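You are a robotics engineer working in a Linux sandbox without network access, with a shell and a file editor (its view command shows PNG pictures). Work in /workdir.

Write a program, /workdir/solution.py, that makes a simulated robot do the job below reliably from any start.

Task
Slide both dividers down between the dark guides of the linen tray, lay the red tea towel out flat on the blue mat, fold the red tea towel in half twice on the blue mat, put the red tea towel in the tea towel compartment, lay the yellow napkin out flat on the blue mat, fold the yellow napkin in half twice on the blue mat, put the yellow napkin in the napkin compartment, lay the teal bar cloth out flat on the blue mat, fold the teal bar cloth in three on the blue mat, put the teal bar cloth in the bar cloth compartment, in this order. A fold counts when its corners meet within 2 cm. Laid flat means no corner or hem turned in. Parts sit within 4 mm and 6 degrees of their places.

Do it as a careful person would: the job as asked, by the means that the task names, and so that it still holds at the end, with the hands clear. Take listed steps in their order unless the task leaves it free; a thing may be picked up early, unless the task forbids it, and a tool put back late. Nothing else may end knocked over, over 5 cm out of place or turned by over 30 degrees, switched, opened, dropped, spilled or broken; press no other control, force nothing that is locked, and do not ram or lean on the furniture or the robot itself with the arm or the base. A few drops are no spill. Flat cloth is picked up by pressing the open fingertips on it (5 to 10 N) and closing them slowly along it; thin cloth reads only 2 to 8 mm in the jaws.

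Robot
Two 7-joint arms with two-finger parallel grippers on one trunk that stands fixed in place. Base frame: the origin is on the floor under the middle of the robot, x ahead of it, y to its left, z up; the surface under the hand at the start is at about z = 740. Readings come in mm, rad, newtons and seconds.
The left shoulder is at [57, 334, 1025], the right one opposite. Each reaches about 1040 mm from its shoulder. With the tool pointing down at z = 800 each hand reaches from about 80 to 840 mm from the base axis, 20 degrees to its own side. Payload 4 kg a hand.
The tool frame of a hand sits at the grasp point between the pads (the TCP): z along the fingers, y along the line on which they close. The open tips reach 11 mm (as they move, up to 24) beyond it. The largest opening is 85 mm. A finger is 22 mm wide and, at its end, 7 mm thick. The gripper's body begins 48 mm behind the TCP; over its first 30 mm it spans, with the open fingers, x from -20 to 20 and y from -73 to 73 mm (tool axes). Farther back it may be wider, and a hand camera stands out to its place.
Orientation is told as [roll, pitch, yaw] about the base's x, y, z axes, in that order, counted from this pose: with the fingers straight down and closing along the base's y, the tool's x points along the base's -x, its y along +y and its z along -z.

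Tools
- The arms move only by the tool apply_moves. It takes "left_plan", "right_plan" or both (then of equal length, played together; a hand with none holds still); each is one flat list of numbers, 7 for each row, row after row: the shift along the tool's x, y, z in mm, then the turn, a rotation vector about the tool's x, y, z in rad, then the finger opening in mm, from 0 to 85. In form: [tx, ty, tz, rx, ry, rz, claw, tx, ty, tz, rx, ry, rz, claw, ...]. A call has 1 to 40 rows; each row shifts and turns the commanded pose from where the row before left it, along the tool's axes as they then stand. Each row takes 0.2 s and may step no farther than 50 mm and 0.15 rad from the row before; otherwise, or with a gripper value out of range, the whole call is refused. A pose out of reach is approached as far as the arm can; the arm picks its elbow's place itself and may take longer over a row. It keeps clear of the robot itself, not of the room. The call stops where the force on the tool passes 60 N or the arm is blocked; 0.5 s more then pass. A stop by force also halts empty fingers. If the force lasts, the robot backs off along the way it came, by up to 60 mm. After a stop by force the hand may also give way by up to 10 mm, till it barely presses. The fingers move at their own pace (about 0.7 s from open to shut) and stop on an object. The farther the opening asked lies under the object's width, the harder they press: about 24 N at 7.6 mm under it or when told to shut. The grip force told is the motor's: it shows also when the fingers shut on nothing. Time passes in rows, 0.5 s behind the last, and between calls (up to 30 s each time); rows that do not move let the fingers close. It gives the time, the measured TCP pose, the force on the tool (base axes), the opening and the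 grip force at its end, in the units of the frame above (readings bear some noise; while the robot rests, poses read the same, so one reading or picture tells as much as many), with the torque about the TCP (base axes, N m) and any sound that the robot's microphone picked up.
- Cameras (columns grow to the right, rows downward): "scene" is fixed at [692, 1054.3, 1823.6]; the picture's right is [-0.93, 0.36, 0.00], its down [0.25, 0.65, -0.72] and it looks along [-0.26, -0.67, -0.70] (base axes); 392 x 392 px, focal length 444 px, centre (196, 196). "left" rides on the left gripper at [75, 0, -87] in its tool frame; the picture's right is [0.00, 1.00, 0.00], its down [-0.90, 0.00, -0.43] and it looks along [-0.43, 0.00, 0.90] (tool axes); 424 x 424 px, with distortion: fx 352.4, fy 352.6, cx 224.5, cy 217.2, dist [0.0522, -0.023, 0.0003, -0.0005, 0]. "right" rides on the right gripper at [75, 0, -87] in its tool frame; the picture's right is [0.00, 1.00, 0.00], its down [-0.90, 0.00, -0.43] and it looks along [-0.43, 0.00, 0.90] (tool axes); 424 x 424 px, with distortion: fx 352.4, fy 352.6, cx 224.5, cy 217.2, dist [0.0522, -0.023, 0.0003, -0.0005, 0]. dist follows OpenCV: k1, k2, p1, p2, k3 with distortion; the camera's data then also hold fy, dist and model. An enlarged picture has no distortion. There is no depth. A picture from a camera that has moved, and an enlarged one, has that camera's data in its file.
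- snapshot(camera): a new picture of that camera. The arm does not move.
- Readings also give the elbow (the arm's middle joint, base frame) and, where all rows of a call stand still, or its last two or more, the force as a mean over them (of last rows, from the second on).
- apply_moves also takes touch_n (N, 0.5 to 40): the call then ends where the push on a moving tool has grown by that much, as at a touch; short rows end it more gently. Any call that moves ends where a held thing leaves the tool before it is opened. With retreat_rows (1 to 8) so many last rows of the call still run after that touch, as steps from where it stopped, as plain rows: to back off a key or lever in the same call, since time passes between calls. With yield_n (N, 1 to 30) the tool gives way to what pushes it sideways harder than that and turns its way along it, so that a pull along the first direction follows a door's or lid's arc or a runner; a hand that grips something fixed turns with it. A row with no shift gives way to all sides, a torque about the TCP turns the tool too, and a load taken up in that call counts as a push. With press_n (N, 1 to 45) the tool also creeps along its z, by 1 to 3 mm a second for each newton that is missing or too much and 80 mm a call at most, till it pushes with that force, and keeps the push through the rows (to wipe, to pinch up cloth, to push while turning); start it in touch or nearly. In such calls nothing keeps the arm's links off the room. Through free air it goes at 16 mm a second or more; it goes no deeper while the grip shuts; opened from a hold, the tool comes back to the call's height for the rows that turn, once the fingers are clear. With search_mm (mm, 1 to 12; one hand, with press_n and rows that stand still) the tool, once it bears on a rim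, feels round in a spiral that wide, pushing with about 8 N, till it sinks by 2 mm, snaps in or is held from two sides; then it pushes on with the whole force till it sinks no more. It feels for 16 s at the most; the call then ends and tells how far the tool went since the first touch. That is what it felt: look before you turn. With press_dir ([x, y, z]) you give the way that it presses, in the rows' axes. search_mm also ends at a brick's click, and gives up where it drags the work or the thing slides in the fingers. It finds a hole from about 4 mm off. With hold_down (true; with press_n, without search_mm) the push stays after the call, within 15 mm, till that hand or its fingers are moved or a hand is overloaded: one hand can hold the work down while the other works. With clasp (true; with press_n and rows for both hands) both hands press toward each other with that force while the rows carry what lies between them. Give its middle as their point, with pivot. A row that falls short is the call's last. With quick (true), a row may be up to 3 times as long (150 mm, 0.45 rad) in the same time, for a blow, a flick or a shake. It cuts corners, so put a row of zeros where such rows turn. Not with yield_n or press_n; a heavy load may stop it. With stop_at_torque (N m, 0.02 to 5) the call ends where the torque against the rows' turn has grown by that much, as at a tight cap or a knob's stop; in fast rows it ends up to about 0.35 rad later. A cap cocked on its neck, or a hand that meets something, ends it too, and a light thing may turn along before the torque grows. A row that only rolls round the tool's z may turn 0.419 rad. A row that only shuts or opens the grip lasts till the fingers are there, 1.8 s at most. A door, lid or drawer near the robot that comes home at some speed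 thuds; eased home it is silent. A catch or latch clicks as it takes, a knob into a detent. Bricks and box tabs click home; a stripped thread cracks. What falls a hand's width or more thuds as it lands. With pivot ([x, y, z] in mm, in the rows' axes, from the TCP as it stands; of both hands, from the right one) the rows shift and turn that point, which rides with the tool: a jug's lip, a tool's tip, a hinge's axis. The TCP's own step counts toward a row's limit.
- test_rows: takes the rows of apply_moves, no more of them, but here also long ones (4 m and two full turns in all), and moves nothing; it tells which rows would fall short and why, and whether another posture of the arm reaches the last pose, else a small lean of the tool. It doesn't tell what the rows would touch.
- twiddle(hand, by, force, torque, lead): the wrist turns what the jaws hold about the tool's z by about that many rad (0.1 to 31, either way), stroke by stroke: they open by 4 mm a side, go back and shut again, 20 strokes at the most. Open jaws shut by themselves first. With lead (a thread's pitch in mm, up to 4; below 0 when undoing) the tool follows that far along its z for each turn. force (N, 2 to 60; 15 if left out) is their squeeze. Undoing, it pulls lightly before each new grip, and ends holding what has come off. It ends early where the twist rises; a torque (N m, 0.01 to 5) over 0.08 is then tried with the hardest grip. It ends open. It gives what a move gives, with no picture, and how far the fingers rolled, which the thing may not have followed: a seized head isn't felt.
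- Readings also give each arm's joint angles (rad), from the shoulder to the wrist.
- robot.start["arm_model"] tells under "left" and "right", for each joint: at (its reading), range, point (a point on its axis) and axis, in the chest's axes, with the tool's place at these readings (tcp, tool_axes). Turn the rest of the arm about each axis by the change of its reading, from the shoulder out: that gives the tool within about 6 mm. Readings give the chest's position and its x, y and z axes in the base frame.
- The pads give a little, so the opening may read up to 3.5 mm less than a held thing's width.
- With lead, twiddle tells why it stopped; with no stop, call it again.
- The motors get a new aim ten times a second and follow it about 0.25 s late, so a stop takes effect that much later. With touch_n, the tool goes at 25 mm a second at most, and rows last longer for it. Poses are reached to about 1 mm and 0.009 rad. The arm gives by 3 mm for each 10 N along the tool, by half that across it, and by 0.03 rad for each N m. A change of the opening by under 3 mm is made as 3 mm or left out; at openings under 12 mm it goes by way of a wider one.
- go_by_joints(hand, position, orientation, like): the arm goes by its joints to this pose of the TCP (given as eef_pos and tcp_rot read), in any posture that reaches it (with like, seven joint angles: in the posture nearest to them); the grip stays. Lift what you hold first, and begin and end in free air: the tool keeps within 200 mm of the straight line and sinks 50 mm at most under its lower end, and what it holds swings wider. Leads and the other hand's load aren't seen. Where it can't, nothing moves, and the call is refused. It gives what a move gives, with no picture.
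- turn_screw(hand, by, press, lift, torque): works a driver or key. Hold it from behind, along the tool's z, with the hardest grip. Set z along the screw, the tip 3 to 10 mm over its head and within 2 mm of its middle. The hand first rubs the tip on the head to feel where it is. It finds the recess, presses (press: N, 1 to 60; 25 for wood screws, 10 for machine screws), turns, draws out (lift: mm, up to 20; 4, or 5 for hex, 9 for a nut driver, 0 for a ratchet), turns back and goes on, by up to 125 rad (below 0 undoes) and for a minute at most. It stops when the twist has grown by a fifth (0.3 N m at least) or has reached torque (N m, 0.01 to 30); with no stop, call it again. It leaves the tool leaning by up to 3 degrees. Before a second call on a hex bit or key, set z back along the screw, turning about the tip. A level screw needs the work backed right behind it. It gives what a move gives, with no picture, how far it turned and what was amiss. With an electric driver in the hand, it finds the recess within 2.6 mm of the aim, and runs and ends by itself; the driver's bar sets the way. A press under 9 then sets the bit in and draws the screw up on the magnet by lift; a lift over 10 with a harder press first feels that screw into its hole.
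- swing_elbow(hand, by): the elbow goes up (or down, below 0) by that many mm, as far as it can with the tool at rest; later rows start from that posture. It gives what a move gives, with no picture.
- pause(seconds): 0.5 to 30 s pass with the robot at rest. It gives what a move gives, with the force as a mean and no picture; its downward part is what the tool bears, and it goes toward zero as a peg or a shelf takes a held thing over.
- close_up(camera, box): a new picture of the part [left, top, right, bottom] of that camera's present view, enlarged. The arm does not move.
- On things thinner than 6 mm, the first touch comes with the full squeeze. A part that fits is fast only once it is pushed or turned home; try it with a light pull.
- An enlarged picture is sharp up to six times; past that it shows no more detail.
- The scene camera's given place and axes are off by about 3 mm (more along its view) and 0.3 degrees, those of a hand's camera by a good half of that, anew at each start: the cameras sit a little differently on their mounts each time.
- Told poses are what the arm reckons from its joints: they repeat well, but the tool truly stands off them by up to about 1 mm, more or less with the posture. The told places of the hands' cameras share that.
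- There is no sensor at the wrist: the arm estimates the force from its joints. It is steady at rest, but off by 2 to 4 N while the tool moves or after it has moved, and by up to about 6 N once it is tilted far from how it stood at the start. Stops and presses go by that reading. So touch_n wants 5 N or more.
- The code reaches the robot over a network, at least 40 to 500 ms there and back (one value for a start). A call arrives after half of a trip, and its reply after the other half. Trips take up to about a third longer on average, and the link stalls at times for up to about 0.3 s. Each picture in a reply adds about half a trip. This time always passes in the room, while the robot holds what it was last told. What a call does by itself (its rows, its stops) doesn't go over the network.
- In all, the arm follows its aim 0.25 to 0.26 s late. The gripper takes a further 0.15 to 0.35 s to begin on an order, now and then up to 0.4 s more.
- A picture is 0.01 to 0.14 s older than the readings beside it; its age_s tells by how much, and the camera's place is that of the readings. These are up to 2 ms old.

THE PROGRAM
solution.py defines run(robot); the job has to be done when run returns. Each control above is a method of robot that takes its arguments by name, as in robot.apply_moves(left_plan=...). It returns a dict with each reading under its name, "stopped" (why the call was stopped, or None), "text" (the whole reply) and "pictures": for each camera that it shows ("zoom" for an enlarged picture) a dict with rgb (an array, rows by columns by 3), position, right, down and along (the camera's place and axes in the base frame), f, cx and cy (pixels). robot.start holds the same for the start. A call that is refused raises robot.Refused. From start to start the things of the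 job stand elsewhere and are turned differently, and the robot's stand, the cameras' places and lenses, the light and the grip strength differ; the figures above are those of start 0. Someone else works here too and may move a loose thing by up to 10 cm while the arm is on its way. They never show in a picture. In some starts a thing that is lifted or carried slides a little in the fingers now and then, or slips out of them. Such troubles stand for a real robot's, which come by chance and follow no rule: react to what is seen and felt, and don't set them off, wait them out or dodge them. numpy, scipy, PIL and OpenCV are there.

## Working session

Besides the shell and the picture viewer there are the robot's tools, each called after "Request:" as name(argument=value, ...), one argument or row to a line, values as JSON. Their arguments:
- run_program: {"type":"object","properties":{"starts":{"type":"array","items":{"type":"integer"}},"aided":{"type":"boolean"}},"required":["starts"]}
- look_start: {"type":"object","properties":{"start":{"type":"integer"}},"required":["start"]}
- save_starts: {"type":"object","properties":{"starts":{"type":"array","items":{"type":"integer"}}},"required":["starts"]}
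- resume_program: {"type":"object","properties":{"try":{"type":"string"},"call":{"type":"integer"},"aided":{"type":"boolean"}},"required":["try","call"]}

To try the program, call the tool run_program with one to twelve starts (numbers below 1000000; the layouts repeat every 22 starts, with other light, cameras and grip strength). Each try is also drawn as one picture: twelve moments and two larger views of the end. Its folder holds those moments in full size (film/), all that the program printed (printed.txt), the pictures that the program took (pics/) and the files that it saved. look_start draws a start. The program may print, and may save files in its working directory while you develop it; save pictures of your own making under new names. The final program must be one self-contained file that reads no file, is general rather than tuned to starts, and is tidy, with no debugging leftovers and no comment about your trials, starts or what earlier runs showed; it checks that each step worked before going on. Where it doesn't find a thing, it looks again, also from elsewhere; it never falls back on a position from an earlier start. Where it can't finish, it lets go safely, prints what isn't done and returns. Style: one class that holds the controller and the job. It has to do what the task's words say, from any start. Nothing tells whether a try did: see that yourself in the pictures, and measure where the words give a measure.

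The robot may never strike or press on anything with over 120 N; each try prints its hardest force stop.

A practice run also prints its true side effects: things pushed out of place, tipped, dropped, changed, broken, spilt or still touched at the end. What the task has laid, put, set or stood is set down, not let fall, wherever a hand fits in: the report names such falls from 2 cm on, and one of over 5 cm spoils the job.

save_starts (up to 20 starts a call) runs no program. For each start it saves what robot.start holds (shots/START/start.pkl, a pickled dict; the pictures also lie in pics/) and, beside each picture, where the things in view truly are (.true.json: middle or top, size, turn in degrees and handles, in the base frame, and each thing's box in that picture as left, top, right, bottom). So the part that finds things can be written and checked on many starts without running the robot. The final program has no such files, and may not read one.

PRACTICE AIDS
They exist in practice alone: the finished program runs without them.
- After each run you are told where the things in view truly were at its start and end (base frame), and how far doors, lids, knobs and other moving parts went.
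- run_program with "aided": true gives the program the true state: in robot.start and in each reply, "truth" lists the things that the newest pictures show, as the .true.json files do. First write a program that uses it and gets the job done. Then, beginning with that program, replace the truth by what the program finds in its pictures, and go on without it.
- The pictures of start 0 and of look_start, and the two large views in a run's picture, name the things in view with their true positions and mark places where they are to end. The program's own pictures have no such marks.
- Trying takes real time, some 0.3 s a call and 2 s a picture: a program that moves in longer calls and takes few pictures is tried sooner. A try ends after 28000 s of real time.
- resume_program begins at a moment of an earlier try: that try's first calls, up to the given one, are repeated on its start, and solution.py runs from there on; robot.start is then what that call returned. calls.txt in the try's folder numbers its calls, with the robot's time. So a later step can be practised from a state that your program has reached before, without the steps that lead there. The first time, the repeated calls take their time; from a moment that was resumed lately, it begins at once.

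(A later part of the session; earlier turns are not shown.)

```bash
cd /workdir && ls && cat solution.py && cat dev/build.sh && wc -l dev/*.py && cat dev/p1_head.py
```

```text
dev
pics
runs
shots
solution.py
start0
import sys; sys.path.insert(0, '/workdir/dev')
from dbg import *
def run(robot):
    n = start_number(); c = Debug(robot); colour = ['red', 'yellow', 'teal'][n % 3]
    def go():
        truth_setup(c, robot); air_hooks(c, colour)
        ok = c.open_in_air(c.find_cloth(colour), colour); c.log('RES ok', ok, c.robot.calls)
        if not ok: c.give_up_hold()
        report(c, colour, 'laid')
    guarded(c, go)
#!/bin/bash
cd /workdir/dev && cat p[0-9]_*.py > job.py && python3 -c "import job"
   256 dev/air.py
   128 dev/base.py
    10 dev/corners.py
   149 dev/dbg.py
    44 dev/fake.py
    17 dev/fit_true.py
  1426 dev/job.py
   655 dev/job_v1.py
   377 dev/p1_head.py
   279 dev/p2_core.py
   274 dev/p3_tray.py
   356 dev/p4_cloth.py
   140 dev/p5_fold.py
     4 dev/peeks.py
     6 dev/rows.py
    18 dev/sheet.py
    32 dev/show.py
    24 dev/t1.py
    15 dev/t2.py
    17 dev/t3.py
    17 dev/views.py
    94 dev/vis.py
  4338 total
"""Fit the dividers into the linen tray, then spread, fold and put away three cloths.

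Lengths are in mm and angles in rad, in the base frame.  A pose is the vector
[x, y, z, yaw, lean_x, lean_y]: the place of the shut fingertips, the turn about the vertical
(not wrapped, as the wrist cannot pass its stop) and the way in which the wrist leans over.
"""
import itertools

import cv2
import numpy as np
from scipy import ndimage, optimize
from scipy.spatial.transform import Rotation

HANDS = ("left", "right")
SIDE = {"left": 1, "right": -1}
OTHER = {"left": "right", "right": "left"}
SHOULDER = {"left": np.array([58., 334., 1025.]), "right": np.array([58., -334., 1025.])}
UPPER_ARM, FOREARM, HAND = 421.0, 314.0, 334.0
REACH = (270.0, 715.0)      # shoulder to wrist, with a margin
TIP = 24.5                  # shut fingertips beyond the TCP
CAMERA = np.array([75., 0., -87. - TIP])    # from the fingertips, along the tool's axes
DOWN = np.diag([-1., 1., -1.])
AHEAD, LEFTWARD = np.eye(2)
OUTWARD = 1.5 * np.pi       # yaw (times SIDE) with the camera on the hand's own side
# Balls that cover a hand: x, y, z from the fingertips along the tool's axes, and the radius.
HAND_BALLS = np.array([[0, 24, -10, 14], [0, -24, -10, 14], [0, 36, -50, 20], [0, -36, -50, 20], [0, 40, -85, 28],
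                       [0, -40, -85, 28], [0, 0, -120, 55], [62, 0, -130, 35], [40, 20, -190, 38], [40, -20, -190, 38],
                       [0, 0, -190, 52], [0, 0, -255, 50], [0, 0, -HAND, 55]], float)
ARM_RADII = np.r_[HAND_BALLS[:, 3], [55.] * 4]

MAT_SIZE = np.array([360., 480.])
MAT_TINT = np.array([-0.27, 0.245])
TRAY = np.array([493., 296., 48.])
DIVIDER = np.array([277., 6., 40.])
SLOTS = (60.5, -120.5)      # along the tray, from its middle
CLOTHS = {
    "red": dict(name="red tea towel", size=(412., 273.), thickness=2., compartment=151.),
    "yellow": dict(name="yellow napkin", size=(275., 275.), thickness=2., compartment=-30.),
    "teal": dict(name="teal bar cloth", size=(247., 247.), thickness=5., compartment=-181.),
}


class Stuck(Exception):
    """A step could not be done."""


# ---------------------------------------------------------------------- geometry

def unit(v):
    v = np.asarray(v, float)
    return v / max(np.linalg.norm(v), 1e-9)


def cross(a, b):
    return a[..., 0] * b[..., 1] - a[..., 1] * b[..., 0]


def normal(v):
    return np.array([-v[1], v[0]])


def heading(angle):
    return np.array([np.cos(angle), np.sin(angle)])


def bearing(v):
    return np.arctan2(v[1], v[0])


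def wrapped(angle, period=2 * np.pi):
    return (angle + period / 2) % period - period / 2


def pose_at(xy, z, yaw, lean=(0., 0.)):
    return np.array([xy[0], xy[1], z, yaw, lean[0], lean[1]], float)


def spun(vectors, angle):
    """Vectors turned about the vertical."""
    return Rotation.from_rotvec([0, 0, angle]).apply(vectors)


def at_height(pose, z):
    return pose_at(pose, z, pose[3], pose[4:])


def shifted(pose, by):
    return pose + np.r_[by, np.zeros(6 - len(by))]


def axes_of(pose):
    c, s = np.cos(pose[3]), np.sin(pose[3])
    return cv2.Rodrigues(np.array([-pose[5], pose[4], 0.]))[0] @ np.array([[-c, -s, 0], [-s, c, 0], [0, 0, -1.]])


def wrist_of(hand, pose):
    """The wrist's place as seen from the shoulder."""
    return pose[:3] - HAND * axes_of(pose)[:, 2] - SHOULDER[hand]


def wrist_room(hand, pose):
    """How far the hand may still turn before the last joint meets its stop."""
    turn = SIDE[hand] * (pose[3] - bearing(wrist_of(hand, pose)))
    return min(turn, 2 * np.pi - turn)


def yaws_across(hand, xy, across):
    """The yaws at which a hand's fingers close along a direction, the one with most room first."""
    middle = bearing(np.asarray(xy) - SHOULDER[hand][:2]) + SIDE[hand] * np.pi
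    best = middle + wrapped(bearing(across) - np.pi / 2 - middle, np.pi)
    return best, best - np.copysign(np.pi, best - middle)


def arm_of(hand, pose):
    """The middles of the balls that cover an arm, and by how many mm the pose overtaxes it."""
    axes = axes_of(pose)
    balls = pose[:3] + HAND_BALLS[:, :3] @ axes.T
    span = np.linalg.norm(balls[-1] - SHOULDER[hand])
    toward = (balls[-1] - SHOULDER[hand]) / span
    along = min((span ** 2 + UPPER_ARM ** 2 - FOREARM ** 2) / (2 * span), UPPER_ARM)
    elbow = SHOULDER[hand] + along * toward + np.sqrt(UPPER_ARM ** 2 - along ** 2) * unit([0, 0, 1] - toward[2] * toward)
    bend = np.arccos(np.clip(unit(balls[-1] - elbow) @ axes[:, 2], -1, 1))
    forearm = balls[-1] + np.outer([0.25, 0.5, 0.75, 1], elbow - balls[-1])
    return np.vstack([balls, forearm]), [REACH[0] - span, span - REACH[1], 200 * (bend - 1.92)]


def gap_between(first, second):
    return (np.linalg.norm(first[:, None] - second, axis=2) - ARM_RADII[:, None] - ARM_RADII).min()


def faults(poses, gap=12.0):
    """By how many mm poses are out of reach, or bring the two arms too close together."""
    arms = [arm_of(hand, pose) for hand, pose in poses.items()]
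    excess = [value for _, strains in arms for value in strains]
    if len(arms) == 2:
        excess.append(gap - gap_between(arms[0][0], arms[1][0]))
    return np.maximum(excess, 0)


def tip_rise(opening):
    """How far the fingertips draw back as they open."""
    return 57 * (1 - np.sqrt(1 - (opening / 114 - 0.1) ** 2))


def eased(poses, rocking=1.0):
    """The poses, leaning as little as frees them of faults, and the cost of it (inf if nothing does).

    `rocking` weighs a lean that lifts one fingertip above the other."""
    def leaning(x):
        return {hand: pose + np.r_[0, 0, 0, 0, a * heading(pose[3]) + b / rocking * normal(heading(pose[3]))]
                for (hand, pose), (a, b) in zip(poses.items(), x.reshape(-1, 2))}

    x = np.zeros(2 * len(poses))
    if faults(poses).max() > 0:
        x = optimize.least_squares(lambda x: np.r_[x, faults(leaning(x)) / 2], x, max_nfev=25, xtol=1e-3, ftol=1e-3).x
    leant = leaning(x)
    room = min(wrist_room(hand, pose) for hand, pose in leant.items())
    if faults(leant).max() > 4 or room < 0.05 or np.abs(x).max() > (0.42 if rocking > 10 else 0.9):
        return leant, np.inf
    return leant, x @ x + max(0, 0.4 - room)


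def eased_way(stations):
    """Ease each (poses, rocking) of a way; gives the poses and the summed cost."""
    way, total = [], 0.0
    for poses, rocking in stations:
        poses, cost = eased(poses, rocking)
        way.append(poses)
        total += cost * (4 if rocking > 10 else 1)
        if total == np.inf:
            break
    return way, total


def best_way(drafts, tries=4):
    """Of drafts (stations, price), the eased way that costs least, and its cost."""
    rough = [price + sum(faults(poses).sum() for poses, _ in stations[::2] + stations[-1:]) / 400 for stations, price in drafts]
    best = None, np.inf
    for index in np.argsort(rough):
        stations, price = drafts[index]
        if tries and price < best[1] - 0.05 and min(wrist_room(h, p) for poses, _ in stations for h, p in poses.items()) > 0:
            way, cost = eased_way(stations)
            best = min(best, (way, cost + price), key=lambda option: option[1])
            tries -= 1
    return best


# ---------------------------------------------------------------------- pictures

def project(pic, points):
    """Pixels of points in the base frame."""
    d = np.asarray(points, float) - pic["position"]
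    depth = np.maximum(d @ pic["along"], 1.0)
    x, y = d @ pic["right"] / depth, d @ pic["down"] / depth
    if "dist" in pic:
        k1, k2, p1, p2, k3 = pic["dist"]
        r2 = np.minimum(x * x + y * y, 1.5)
        gain = 1 + r2 * (k1 + r2 * (k2 + r2 * k3))
        x, y = x * gain + 2 * p1 * x * y + p2 * (r2 + 2 * x * x), y * gain + p1 * (r2 + 2 * y * y) + 2 * p2 * x * y
    return np.stack([pic["cx"] + pic["f"] * x, pic["cy"] + pic.get("fy", pic["f"]) * y], -1)


def sample(pic, xy, z):
    """Tint and brightness at a 2-D array of places on a level, and where these are in view."""
    pixels = project(pic, np.dstack([xy, np.broadcast_to(z, xy.shape[:2])])).astype(np.float32) - 0.5
    seen = cv2.remap(pic["clear"], pixels, None, cv2.INTER_NEAREST) > 0
    return cv2.remap(pic["tint"], pixels, None, cv2.INTER_LINEAR), seen


def grid(middle, half, step=1.0):
    spans = [m + np.arange(-h, h, step) for m, h in zip(middle, np.broadcast_to(half, 2))]
    return np.dstack(np.meshgrid(*spans, indexing="ij"))


def tint_of(rgb):
    """Log red/green and log blue/green, counted from the table's grey, and log brightness."""
    level = np.log(cv2.GaussianBlur(rgb.astype(np.float32), (0, 0), 0.7) + 4)
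    tint = level[..., [0, 2]] - level[..., 1:2]
    lit = tint[level[..., 1] > np.log(35)]
    grey = np.array([0.07, -0.06])
    for spread in (0.13, 0.06, 0.04):
        near = np.concatenate([t[np.abs(t - grey).max(1) < spread] for t in (lit, lit - MAT_TINT)])
        if len(near) > 500:
            grey = np.median(near, 0)
    return np.dstack([tint - grey, level[..., 1]]).astype(np.float32)


def colour_masks(tint, colour):
    """Where a colour may be, and where it surely is."""
    red, blue = tint[..., 0], tint[..., 1]
    if colour == "blue":
        near = np.abs(tint[..., :2] - MAT_TINT).max(-1)
        return near < 0.12, near < 0.05
    if colour == "bamboo":
        maybe = (blue < -0.22) & (red < -0.85 * blue) & (red > -0.33 * blue)
        return maybe, maybe & (blue > -0.7)
    if colour == "teal":
        return (red < -0.2) & (blue < 0.02 - 0.25 * red) & (blue > -0.2), (red < -0.45) & (np.abs(blue) < 0.15)
    if colour == "yellow":
        return (blue < -0.2) & (red > 0.02) & (red < -0.75 * blue), (blue < -0.8) & (red < -0.4 * blue) & (red > 0)
    maybe = (blue > -0.16 - 0.15 * red) & (blue < -0.045 + 0.35 * np.maximum(red - 0.03, 0)) & (red > -0.02)
    return maybe, (red > 0.6) & (blue > -0.25)


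def distance_to(mask):
    return cv2.distanceTransform((~mask).astype(np.uint8), cv2.DIST_L2, 5)


def main_part(mask, votes):
    """The joined part of a mask that holds most of the votes, with its holes filled."""
    labels, count = ndimage.label(mask)
    return ndimage.binary_fill_holes(labels == 1 + np.bincount(labels[votes], minlength=count + 2)[1:].argmax())


def patch_of(pic, colour, places, z):
    """The main patch of a colour on a grid of places (None without one), and the grid's seen part."""
    tint, seen = sample(pic, places, z)
    maybe, sure = colour_masks(tint, colour)
    step = np.linalg.norm(places[1, 0] - places[0, 0])
    kernel = np.ones((3, 3), np.uint8)
    sure &= seen
    maybe &= seen & (distance_to(sure) * step < 24)
    maybe = cv2.morphologyEx(cv2.morphologyEx(maybe.astype(np.uint8), cv2.MORPH_OPEN, kernel), cv2.MORPH_CLOSE, kernel)
    patch = main_part(maybe, sure)
    return (patch if (patch & sure).sum() * step ** 2 > 300 else None), seen


def outline_of(mask, places):
    """A patch's outline, anticlockwise, at steps of 1 mm."""
    contour = max(cv2.findContours(mask.astype(np.uint8), cv2.RETR_EXTERNAL, cv2.CHAIN_APPROX_NONE)[0], key=len)[:, 0]
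    points = ndimage.gaussian_filter1d(places[contour[:, 1], contour[:, 0]], 1.0, axis=0, mode="wrap")
    if cross(points, np.roll(points, -1, 0)).sum() < 0:
        points = points[::-1]
    points = np.vstack([points, points[:1]])
    run = np.r_[0, np.cumsum(np.linalg.norm(np.diff(points, axis=0), axis=1))]
    steps = np.arange(0, run[-1], 1.0)
    return np.c_[np.interp(steps, run, points[:, 0]), np.interp(steps, run, points[:, 1])]


def lifted(pic, xy, z, height):
    """The place at another height on the line of sight to a place."""
    eye = pic["position"]
    return eye[:2] + (xy - eye[:2]) * (eye[2] - height) / (eye[2] - z)


def quad_of(outline):
    """The four corners, anticlockwise, of the straight-sided figure that fits an outline, and the worst misfit."""
    quad = cv2.boxPoints(cv2.minAreaRect(outline.astype(np.float32))).astype(float)
    if cross(quad[1] - quad[0], quad[2] - quad[1]) < 0:
        quad = quad[::-1]
    for _ in range(2):
        sides = np.roll(quad, -1, 0) - quad
        off = np.array([cross(unit(side), outline - start) for start, side in zip(quad, sides)])
        lines = []
        for k in range(4):
            points = outline[np.abs(off).argmin(0) == k]
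            if len(points) < 10:
                return quad, np.inf
            lines.append(cv2.fitLine(points.astype(np.float32), cv2.DIST_L1, 0, 0.01, 0.01).ravel().astype(float))
        quad = np.array([a[2:] + a[:2] * cross(b[2:] - a[2:], b[:2]) / cross(a[:2], b[:2])
                         for a, b in zip(np.roll(lines, 1, 0), lines)])
    return quad, np.abs(off).min(0).max()


def meeting_point(eyes, sights):
    """The place nearest to lines of sight, and by how much the worst of them misses it."""
    across = [np.eye(3) - np.outer(unit(sight), unit(sight)) for sight in sights]
    point = np.linalg.solve(np.sum(across, 0), np.sum([a @ eye for a, eye in zip(across, eyes)], 0))
    return point, max(np.linalg.norm(a @ (point - eye)) for a, eye in zip(across, eyes))


def hems_at(tip, eyes, sights):
    """The directions of a hanging corner's two hems that best fit its edges in the views, and the misfit."""
    turns = np.array(list(itertools.product(np.arange(0, np.pi, 0.08), np.arange(-0.7, 0.71, 0.14), np.arange(-0.7, 0.71, 0.1))))
    hems = Rotation.from_euler("ZXY", turns).as_matrix() @ np.array([[1, -1], [0, 0], [1, 1]]) / np.sqrt(2)
    misfit = 0.05 * (turns[:, 1:] ** 2).sum(1)
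    for eye, sight in zip(eyes, sights):
        right = unit(np.cross(tip - eye, [0, 0, 1]))
        up = np.cross(right, unit(tip - eye))
        edges = np.array([unit(edge) - unit(sight[0]) for edge in sight[1:]])
        misfit += ((np.sort(np.arctan2(right @ hems, up @ hems)) - np.sort(np.arctan2(edges @ right, edges @ up))) ** 2).sum(1)
    return hems[misfit.argmin()].T, misfit.min()


# A box is the vector [x, y, z, yaw, pitch, roll].  A view is a camera's place, a level, and the
# points on that level behind the outline of what the camera sees of bamboo.

def box_axes(box):
    return Rotation.from_euler("ZYX", box[3:]).as_matrix()


def box_corners(box, size):
    return box[:3] + np.array(list(itertools.product((-0.5, 0.5), repeat=3))) * size @ box_axes(box).T


def footprint(box, size):
    return cv2.convexHull(box_corners(box, size)[:, :2].astype(np.float32))[:, 0].astype(float)


def off_box(views, box, size):
    """How far each point of the views lies outside a box's outline."""
    corners, distances = box_corners(box, size), []
    for eye, z, points in views:
        shadow = eye[:2] + (corners[:, :2] - eye[:2]) * (eye[2] - z) / (eye[2] - corners[:, 2:])
        hull = shadow[cv2.convexHull(shadow.astype(np.float32), returnPoints=False)[:, 0]]
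        out = -normal((np.roll(hull, -1, 0) - hull).T)
        out /= np.linalg.norm(out, axis=0)
        distances.append((points @ out - (hull * out.T).sum(1)).max(1))
    return np.concatenate(distances)


def fit_box(views, box, size, free, scales):
    """The box that fits the views best when its `free` entries may change, with ever less regard for strays."""
    box, units = box.copy(), np.array([1, 1, 1, 0.007, 0.007, 0.05])[free]

    def misfit(x):
        trial = box.copy()
        trial[free] += x * units
        return np.r_[off_box(views, trial, size), 0.05 * x]

    for scale in scales:
        box[free] += units * optimize.least_squares(misfit, np.zeros(len(free)), loss="arctan", f_scale=scale, max_nfev=15, ftol=1e-4).x
    return box


def view_of(pic, mask, seen, places, z):
    contours = cv2.findContours(mask.astype(np.uint8), cv2.RETR_EXTERNAL, cv2.CHAIN_APPROX_NONE)[0]
    columns, rows = np.vstack([np.zeros((0, 1, 2), int), *contours])[::3, 0].T
    inside = ndimage.binary_erosion(seen, iterations=4)[rows, columns]
    return pic["position"], z, places[rows[inside], columns[inside]]


def without(views, dropped):
    parts = np.split(dropped, np.cumsum([len(points) for _, _, points in views])[:-1])
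    return [(eye, z, points[~part]) for (eye, z, points), part in zip(views, parts)]
```

```bash
cd /workdir && cat dev/p2_core.py
```

```text
class LinenJob:
    def __init__(self, robot):
        self.robot = robot
        self.reading = robot.start
        self.grip = {hand: 85.0 for hand in HANDS}
        self.mount = {hand: np.zeros(6) for hand in HANDS}
        self.mat = np.array([440., 0.])
        self.mat_turn = 0.0
        self.level = 742.0
        self.tray = None
        self.obstacles = []
        self.random = np.random.default_rng(0)

    # ------------------------------------------------------------------ moving

    def pose(self, hand):
        axes = Rotation.from_euler("xyz", self.reading[hand + "_tcp_rot"]).as_matrix() @ DOWN
        up = -axes[:, 2]
        pose = pose_at(self.reading[hand + "_eef_pos"], 0, 0, unit(up[:2]) * np.arctan2(np.hypot(*up[:2]), up[2]))
        pose[:3] = self.reading[hand + "_eef_pos"] - TIP * up
        closing = DOWN @ axes_of(pose).T @ axes[:, 1]
        by_joint = bearing(wrist_of(hand, pose)) + SIDE[hand] * (np.pi - self.reading[hand + "_joint angles"][6])
        pose[3] = by_joint + wrapped(bearing(closing) - np.pi / 2 - by_joint)
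        return pose

    def poses(self, hands=HANDS):
        return {hand: self.pose(hand) for hand in hands}

    def force(self, hand):
        return np.array(self.reading.get(hand + "_mean force", self.reading[hand + "_force"]))

    def width(self, hand):
        return self.reading[hand + "_gripper_width"]

    def play(self, path, grips=None, **options):
        """Play a list of poses for one or both hands, one row each.  True if it was played to its end."""
        for first in range(0, len(path), 40):
            plans = {}
            for hand in path[0]:
                rows, last = [], self.pose(hand)
                for number, poses in enumerate(path[first:first + 40], first):
                    axes, then = axes_of(last), axes_of(poses[hand])
                    shift = poses[hand][:3] - TIP * then[:, 2] - last[:3] + TIP * axes[:, 2]
                    if grips is not None:
                        self.grip[hand] = np.broadcast_to(grips, len(path))[number]
                    rows += [*axes.T @ shift, *Rotation.from_matrix(axes.T @ then).as_rotvec(), self.grip[hand]]
                    last = poses[hand]
                plans[hand + "_plan"] = [float(value) for value in rows]
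            self.reading = self.robot.apply_moves(**plans, **options)
            if self.reading["stopped"] or "out of reach" in self.reading["text"]:
                return False
        return True

    def path_through(self, stations, step=44.0):
        """Evenly paced rows from where the hands are, straight from station to station."""
        path = [self.poses(stations[0])]
        for station in stations:
            last = path[-1]
            count = 1
            for hand, pose in station.items():
                change, twist = pose - last[hand], 1 + 0.17 * max(pose[4:] @ pose[4:], last[hand][4:] @ last[hand][4:])
                count = max(count, int(np.ceil(max(np.linalg.norm(change[:3]) / step, twist * np.linalg.norm(change[3:]) / 0.135))))
            path += [{hand: last[hand] + (station[hand] - last[hand]) * (k + 1) / count for hand in station} for k in range(count)]
        return path[1:]

    def move(self, *stations, grip=None, step=44.0, **options):
        return self.play(self.path_through(stations, step), grip, **options)

    def nudge(self, hands, by, **options):
        return self.move({hand: shifted(self.pose(hand), by) for hand in hands}, **options)

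    def set_fingers(self, hands, *openings, **options):
        self.play([self.poses(hands)] * len(openings), openings, **options)

    def rest_pose(self, hand):
        return pose_at((400, SIDE[hand] * 400 + SIDE[hand] * max(0, SIDE[hand] * self.mat[1])), self.level + 300, SIDE[hand] * OUTWARD)

    def route(self, goals):
        """Rows to the goals, clear of the table's things and of each other; a hand with no goal makes way."""
        safe = self.level + 95
        now = self.poses()
        rest = {hand: self.rest_pose(hand) for hand in HANDS}
        raised = {hand: at_height(pose, max(pose[2], safe)) for hand, pose in now.items()}

        def parted(poses):
            apart = 30 * unit(poses["left"][:2] - poses["right"][:2]) + [0, 110]
            return {hand: shifted(pose, SIDE[hand] * apart) for hand, pose in poses.items()}

        options = []
        for end in [dict(raised, **goals), dict(rest, **goals)] if len(goals) == 1 else [goals]:
            over = {hand: at_height(pose, max(pose[2], safe)) for hand, pose in end.items()}
            for detour in ([], [parted(raised)], [parted(over)], [parted(raised), parted(over)], [parted(raised), rest, parted(over)]):
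                stations = [raised] + detour + [over, end]
                kept = [s for s, last in zip(stations, [now] + stations) if max(np.abs(s[h] - last[h]).max() for h in HANDS) > 0.01]
                path = self.path_through(kept or [now])
                excess = np.array([faults(poses, 45) for poses in path])
                risk = (excess[:, -1] ** 2).sum() / 150 + np.maximum(excess[:, :-1] - 15, 0).sum() / 30
                options.append((risk + len(path), path))
                if risk < 1:
                    break
        return min(options, key=lambda option: option[0])[1]

    def travel(self, goals, grip=None):
        """Take the hands to their goals, by way of their rest poses if need be.  True once they are there."""
        if grip is not None:
            self.grip.update(dict.fromkeys(goals, grip))
        for again in (False, True):
            if again:
                self.nudge(HANDS, [0, 0, 20])
                for hand in HANDS:
                    self.move({hand: shifted(self.pose(hand), [0, SIDE[hand] * 120])})
                self.move({hand: self.rest_pose(hand) for hand in HANDS})
            path = self.route(goals)
            if not self.play(path) and not self.reading["stopped"]:
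                self.move(path[-1])
            if all(np.linalg.norm(self.pose(hand)[:3] - goal[:3]) < 5 for hand, goal in goals.items()):
                return True
        return False

    def take_posture(self, hand):
        """Bring an arm to its own side, elbow up, with the wrist well clear of its stops."""
        pose = self.rest_pose(hand)
        self.reading = self.robot.go_by_joints(hand=hand, position=(pose[:3] + [0, 0, TIP]).tolist(),
                                               orientation=[0., 0., wrapped(pose[3])], like=[-0.2, 0.2, 0., 1.55, 0., 1.4, -1.57])

    # ------------------------------------------------------------------ seeing

    def develop(self, pic, camera):
        """A picture with its tints, its part that no finger hides, and its camera's true place."""
        pic = dict(pic, camera=camera, tint=tint_of(pic["rgb"]), clear=np.ones(pic["rgb"].shape[:2], np.uint8))
        pic["clear"][[0, -1]] = pic["clear"][:, [0, -1]] = 0
        if camera in HANDS:
            pose = self.pose(camera)
            for way in (1, -1):
                pad = self.width(camera) / 2 - 2
                finger = [(x, way * y, z) for x in (-14, 14) for y, z in ((pad, 0), (pad + 16, 0), (pad, -45), (pad + 45, -50))]
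                pixels = project(pic, pose[:3] + np.array(finger) @ axes_of(pose).T)
                cv2.fillConvexPoly(pic["clear"], cv2.convexHull(np.round(pixels).astype(np.int32)), 0)
            pic = self.remounted(pic, self.mount[camera])
        return pic

    @staticmethod
    def remounted(pic, error):
        axes = np.array([pic["right"], pic["down"], pic["along"]]).T
        right, down, along = (axes @ Rotation.from_rotvec(error[3:] / 1000).as_matrix()).T
        return dict(pic, position=pic["position"] + axes @ error[:3], right=right, down=down, along=along)

    def picture(self, camera):
        return self.develop(self.robot.snapshot(camera=camera)["pictures"][camera], camera)

    def view_poses(self, hands, middle, apart=130.0, height=330.0):
        """Poses high over a place, from which each camera looks in from its hand's own side."""
        return eased({hand: pose_at(middle + [0, SIDE[hand] * apart], self.level + height, SIDE[hand] * OUTWARD) for hand in hands})[0]

    def mat_rim(self, pic, reach):
        """Points of the mat's rim in a picture, as lines of sight in the camera's axes, and their sides."""
        sights, sides = [], []
        across = np.arange(-reach, reach + 0.1, 0.25)
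        for side in range(4):
            out = heading(self.mat_turn + side * np.pi / 2)
            depth, length = MAT_SIZE[side % 2] / 2, MAT_SIZE[1 - side % 2] / 2
            feet = self.mat + depth * out + np.arange(10 - length, length - 9, 8)[:, None] * normal(out)
            tint, seen = sample(pic, feet[:, None] + across[:, None] * out, self.level)
            blue = tint[..., :2] @ MAT_TINT / (MAT_TINT @ MAT_TINT)
            odd = np.abs(cross(tint[..., :2], unit(MAT_TINT))).max(1)
            inner, outer = blue[:, :8].mean(1), blue[:, -8:].mean(1)
            good = seen.all(1) & (np.abs(inner - 1) < 0.2) & (np.abs(outer) < 0.2) & (odd < 0.08)
            share = (blue > (inner * 0.55 + outer * 0.45)[:, None]).mean(1)
            rim = feet[good] + (2 * share[good, None] - 1) * reach * out
            rays = np.c_[rim, np.full(len(rim), self.level)] - pic["position"]
            sights.append(rays @ np.array([pic["right"], pic["down"], pic["along"]]).T)
            sides += [side] * len(rim)
        return np.vstack(sights), np.array(sides, int)

    def fit_mat(self, pics):
        """Fit the mat's place, and how each hand's camera sits on its mount, to the mat's rim."""
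        for reach in (14, 5):
            rims = [self.mat_rim(self.remounted(pic, self.mount[pic["camera"]]), reach) for pic in pics]

            def misfit(x):
                errors = [x[3:4] / 3, x[4:] / np.tile([0.5] * 3 + [0.8] * 3, 2)]
                for pic, (sights, sides) in zip(pics, rims):
                    cam = self.remounted(pic, x[4:].reshape(2, 6)[HANDS.index(pic["camera"])])
                    rays = sights @ np.array([cam["right"], cam["down"], cam["along"]])
                    out = heading(x[2] / 1000 + sides * np.pi / 2).T
                    from_outside = out @ (cam["position"][:2] - x[:2]) > MAT_SIZE[sides % 2] / 2
                    drop = self.level - 2 * from_outside - cam["position"][2]
                    points = cam["position"][:2] + rays[:, :2] * (drop / rays[:, 2])[:, None]
                    blur = x[3] * drop / 400
                    errors.append((((points - x[:2]) * out).sum(1) - MAT_SIZE[sides % 2] / 2 - blur) / 1.5)
                return np.concatenate(errors)

            if len(set(np.concatenate([sides for _, sides in rims]))) < 3:
                return False
            guess = np.r_[self.mat, self.mat_turn * 1000, 0, self.mount["left"], self.mount["right"]]
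            x = optimize.least_squares(misfit, guess, loss="soft_l1").x
            self.mat, self.mat_turn = x[:2], x[2] / 1000
            self.mount = dict(zip(HANDS, x[4:].reshape(2, 6)))
        return True

    def feel_level(self):
        """Learn the mat's height by setting both hands' fingertips on it."""
        poses = {hand: pose_at(self.mat + [0, SIDE[hand] * 90], self.level + 25, SIDE[hand] * OUTWARD) for hand in HANDS}
        self.travel(poses, 20)
        self.set_fingers(HANDS, *[20] * 14, press_n=8)
        pressed = [self.pose(hand)[2] for hand in HANDS if self.force(hand)[2] > 5]
        if pressed:
            self.level = min(pressed) + 0.5

    def find_mat(self):
        """Find the mat, and use its rim to learn how the hands' cameras really sit."""
        places = grid((500, 0), (400, 800), 2.0)
        pics = [self.picture(camera) for camera in ("scene",) + HANDS]
        for _ in range(4):
            patches = [patch_of(pic, "blue", places, self.level)[0] for pic in pics]
            blue = np.any([np.zeros(places.shape[:2], bool)] + [p for p in patches if p is not None], 0)
            if blue.any():
                middle, size, turn = cv2.minAreaRect(places[blue].astype(np.float32))
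                self.mat, self.mat_turn = np.array(middle), wrapped(np.radians(turn), np.pi / 2)
                if np.abs(np.sort(size) - MAT_SIZE).max() < 25:
                    break
            self.travel(self.view_poses(HANDS, self.mat))
            pics = [self.picture(hand) for hand in HANDS]
        else:
            raise Stuck("the blue mat is not to be seen")
        self.feel_level()
        pics = []
        for x, y, height, yaw in ((130, 215, 105, 1.5), (40, 130, 285, 1.0), (-110, 225, 105, 0.5), (-40, 170, 285, 1.5)):
            poses = {hand: pose_at(self.mat + [x, SIDE[hand] * y], self.level + height, SIDE[hand] * yaw * np.pi) for hand in HANDS}
            self.travel(eased(poses)[0], 85)
            pics += [self.picture(hand) for hand in HANDS]
        if not self.fit_mat(pics):
            raise Stuck("the rim of the blue mat is not to be seen")

    def on_mat(self, points, margin=0.0):
        along = heading(self.mat_turn)
        return (np.abs((points - self.mat) @ np.c_[along, normal(along)]) < MAT_SIZE / 2 + margin).all(-1)

    def shape_in(self, pics, colour, middle):
        """A cloth's outline where all the pictures agree on it, or None."""
        places = grid(middle, 300)
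        views = [(pic, *patch_of(pic, colour, places, self.level + 2)) for pic in pics]
        views = [view for view in views if view[1] is not None]
        if not views:
            return None
        seen = np.any([seen for _, _, seen in views], 0)
        mask = seen & np.all([patch | ~ndimage.binary_erosion(seen, iterations=3) for _, patch, seen in views], 0)
        mask &= np.any([patch for _, patch, _ in views], 0)
        if mask.sum() < 1000:
            return None
        mask = main_part(mask, mask)
        seen[[0, -1]] = seen[:, [0, -1]] = False
        return dict(outline=outline_of(mask, places), area=mask.sum(), middle=places[mask].mean(0),
                    whole=not (mask & ndimage.binary_dilation(~seen, iterations=4)).any())

    def sightings(self, spotted):
        """Rough places of a thing: by the scene camera, then by looking the table over."""
        places = grid((560, self.mat[1]), (360, 680), 3.0)
        for spot in [None] + list(itertools.product((620, 380), (-60, 330, -400, 120, 560))):
            camera = "scene" if spot is None else HANDS[int(self.mat[1] + spot[1] < 0)]
            if spot is not None:
                self.travel(self.view_poses([camera], np.array([spot[0], self.mat[1] + spot[1]]), 40), 85)
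            mask = spotted(self.picture(camera), places)
            if mask is not None:
                yield places[mask].mean(0)

    def look_at_mat(self, colour):
        """The shape of a cloth that lies on the mat, from both hands' cameras; None if it is not there."""
        middle = self.mat
        for _ in range(2):
            self.travel(self.view_poses(HANDS, middle), 85)
            shape = self.shape_in([self.picture(hand) for hand in HANDS], colour, middle)
            if shape is None or not self.on_mat(shape["middle"]):
                return None
            if shape["whole"]:
                break
            middle = shape["middle"]
        return shape
```

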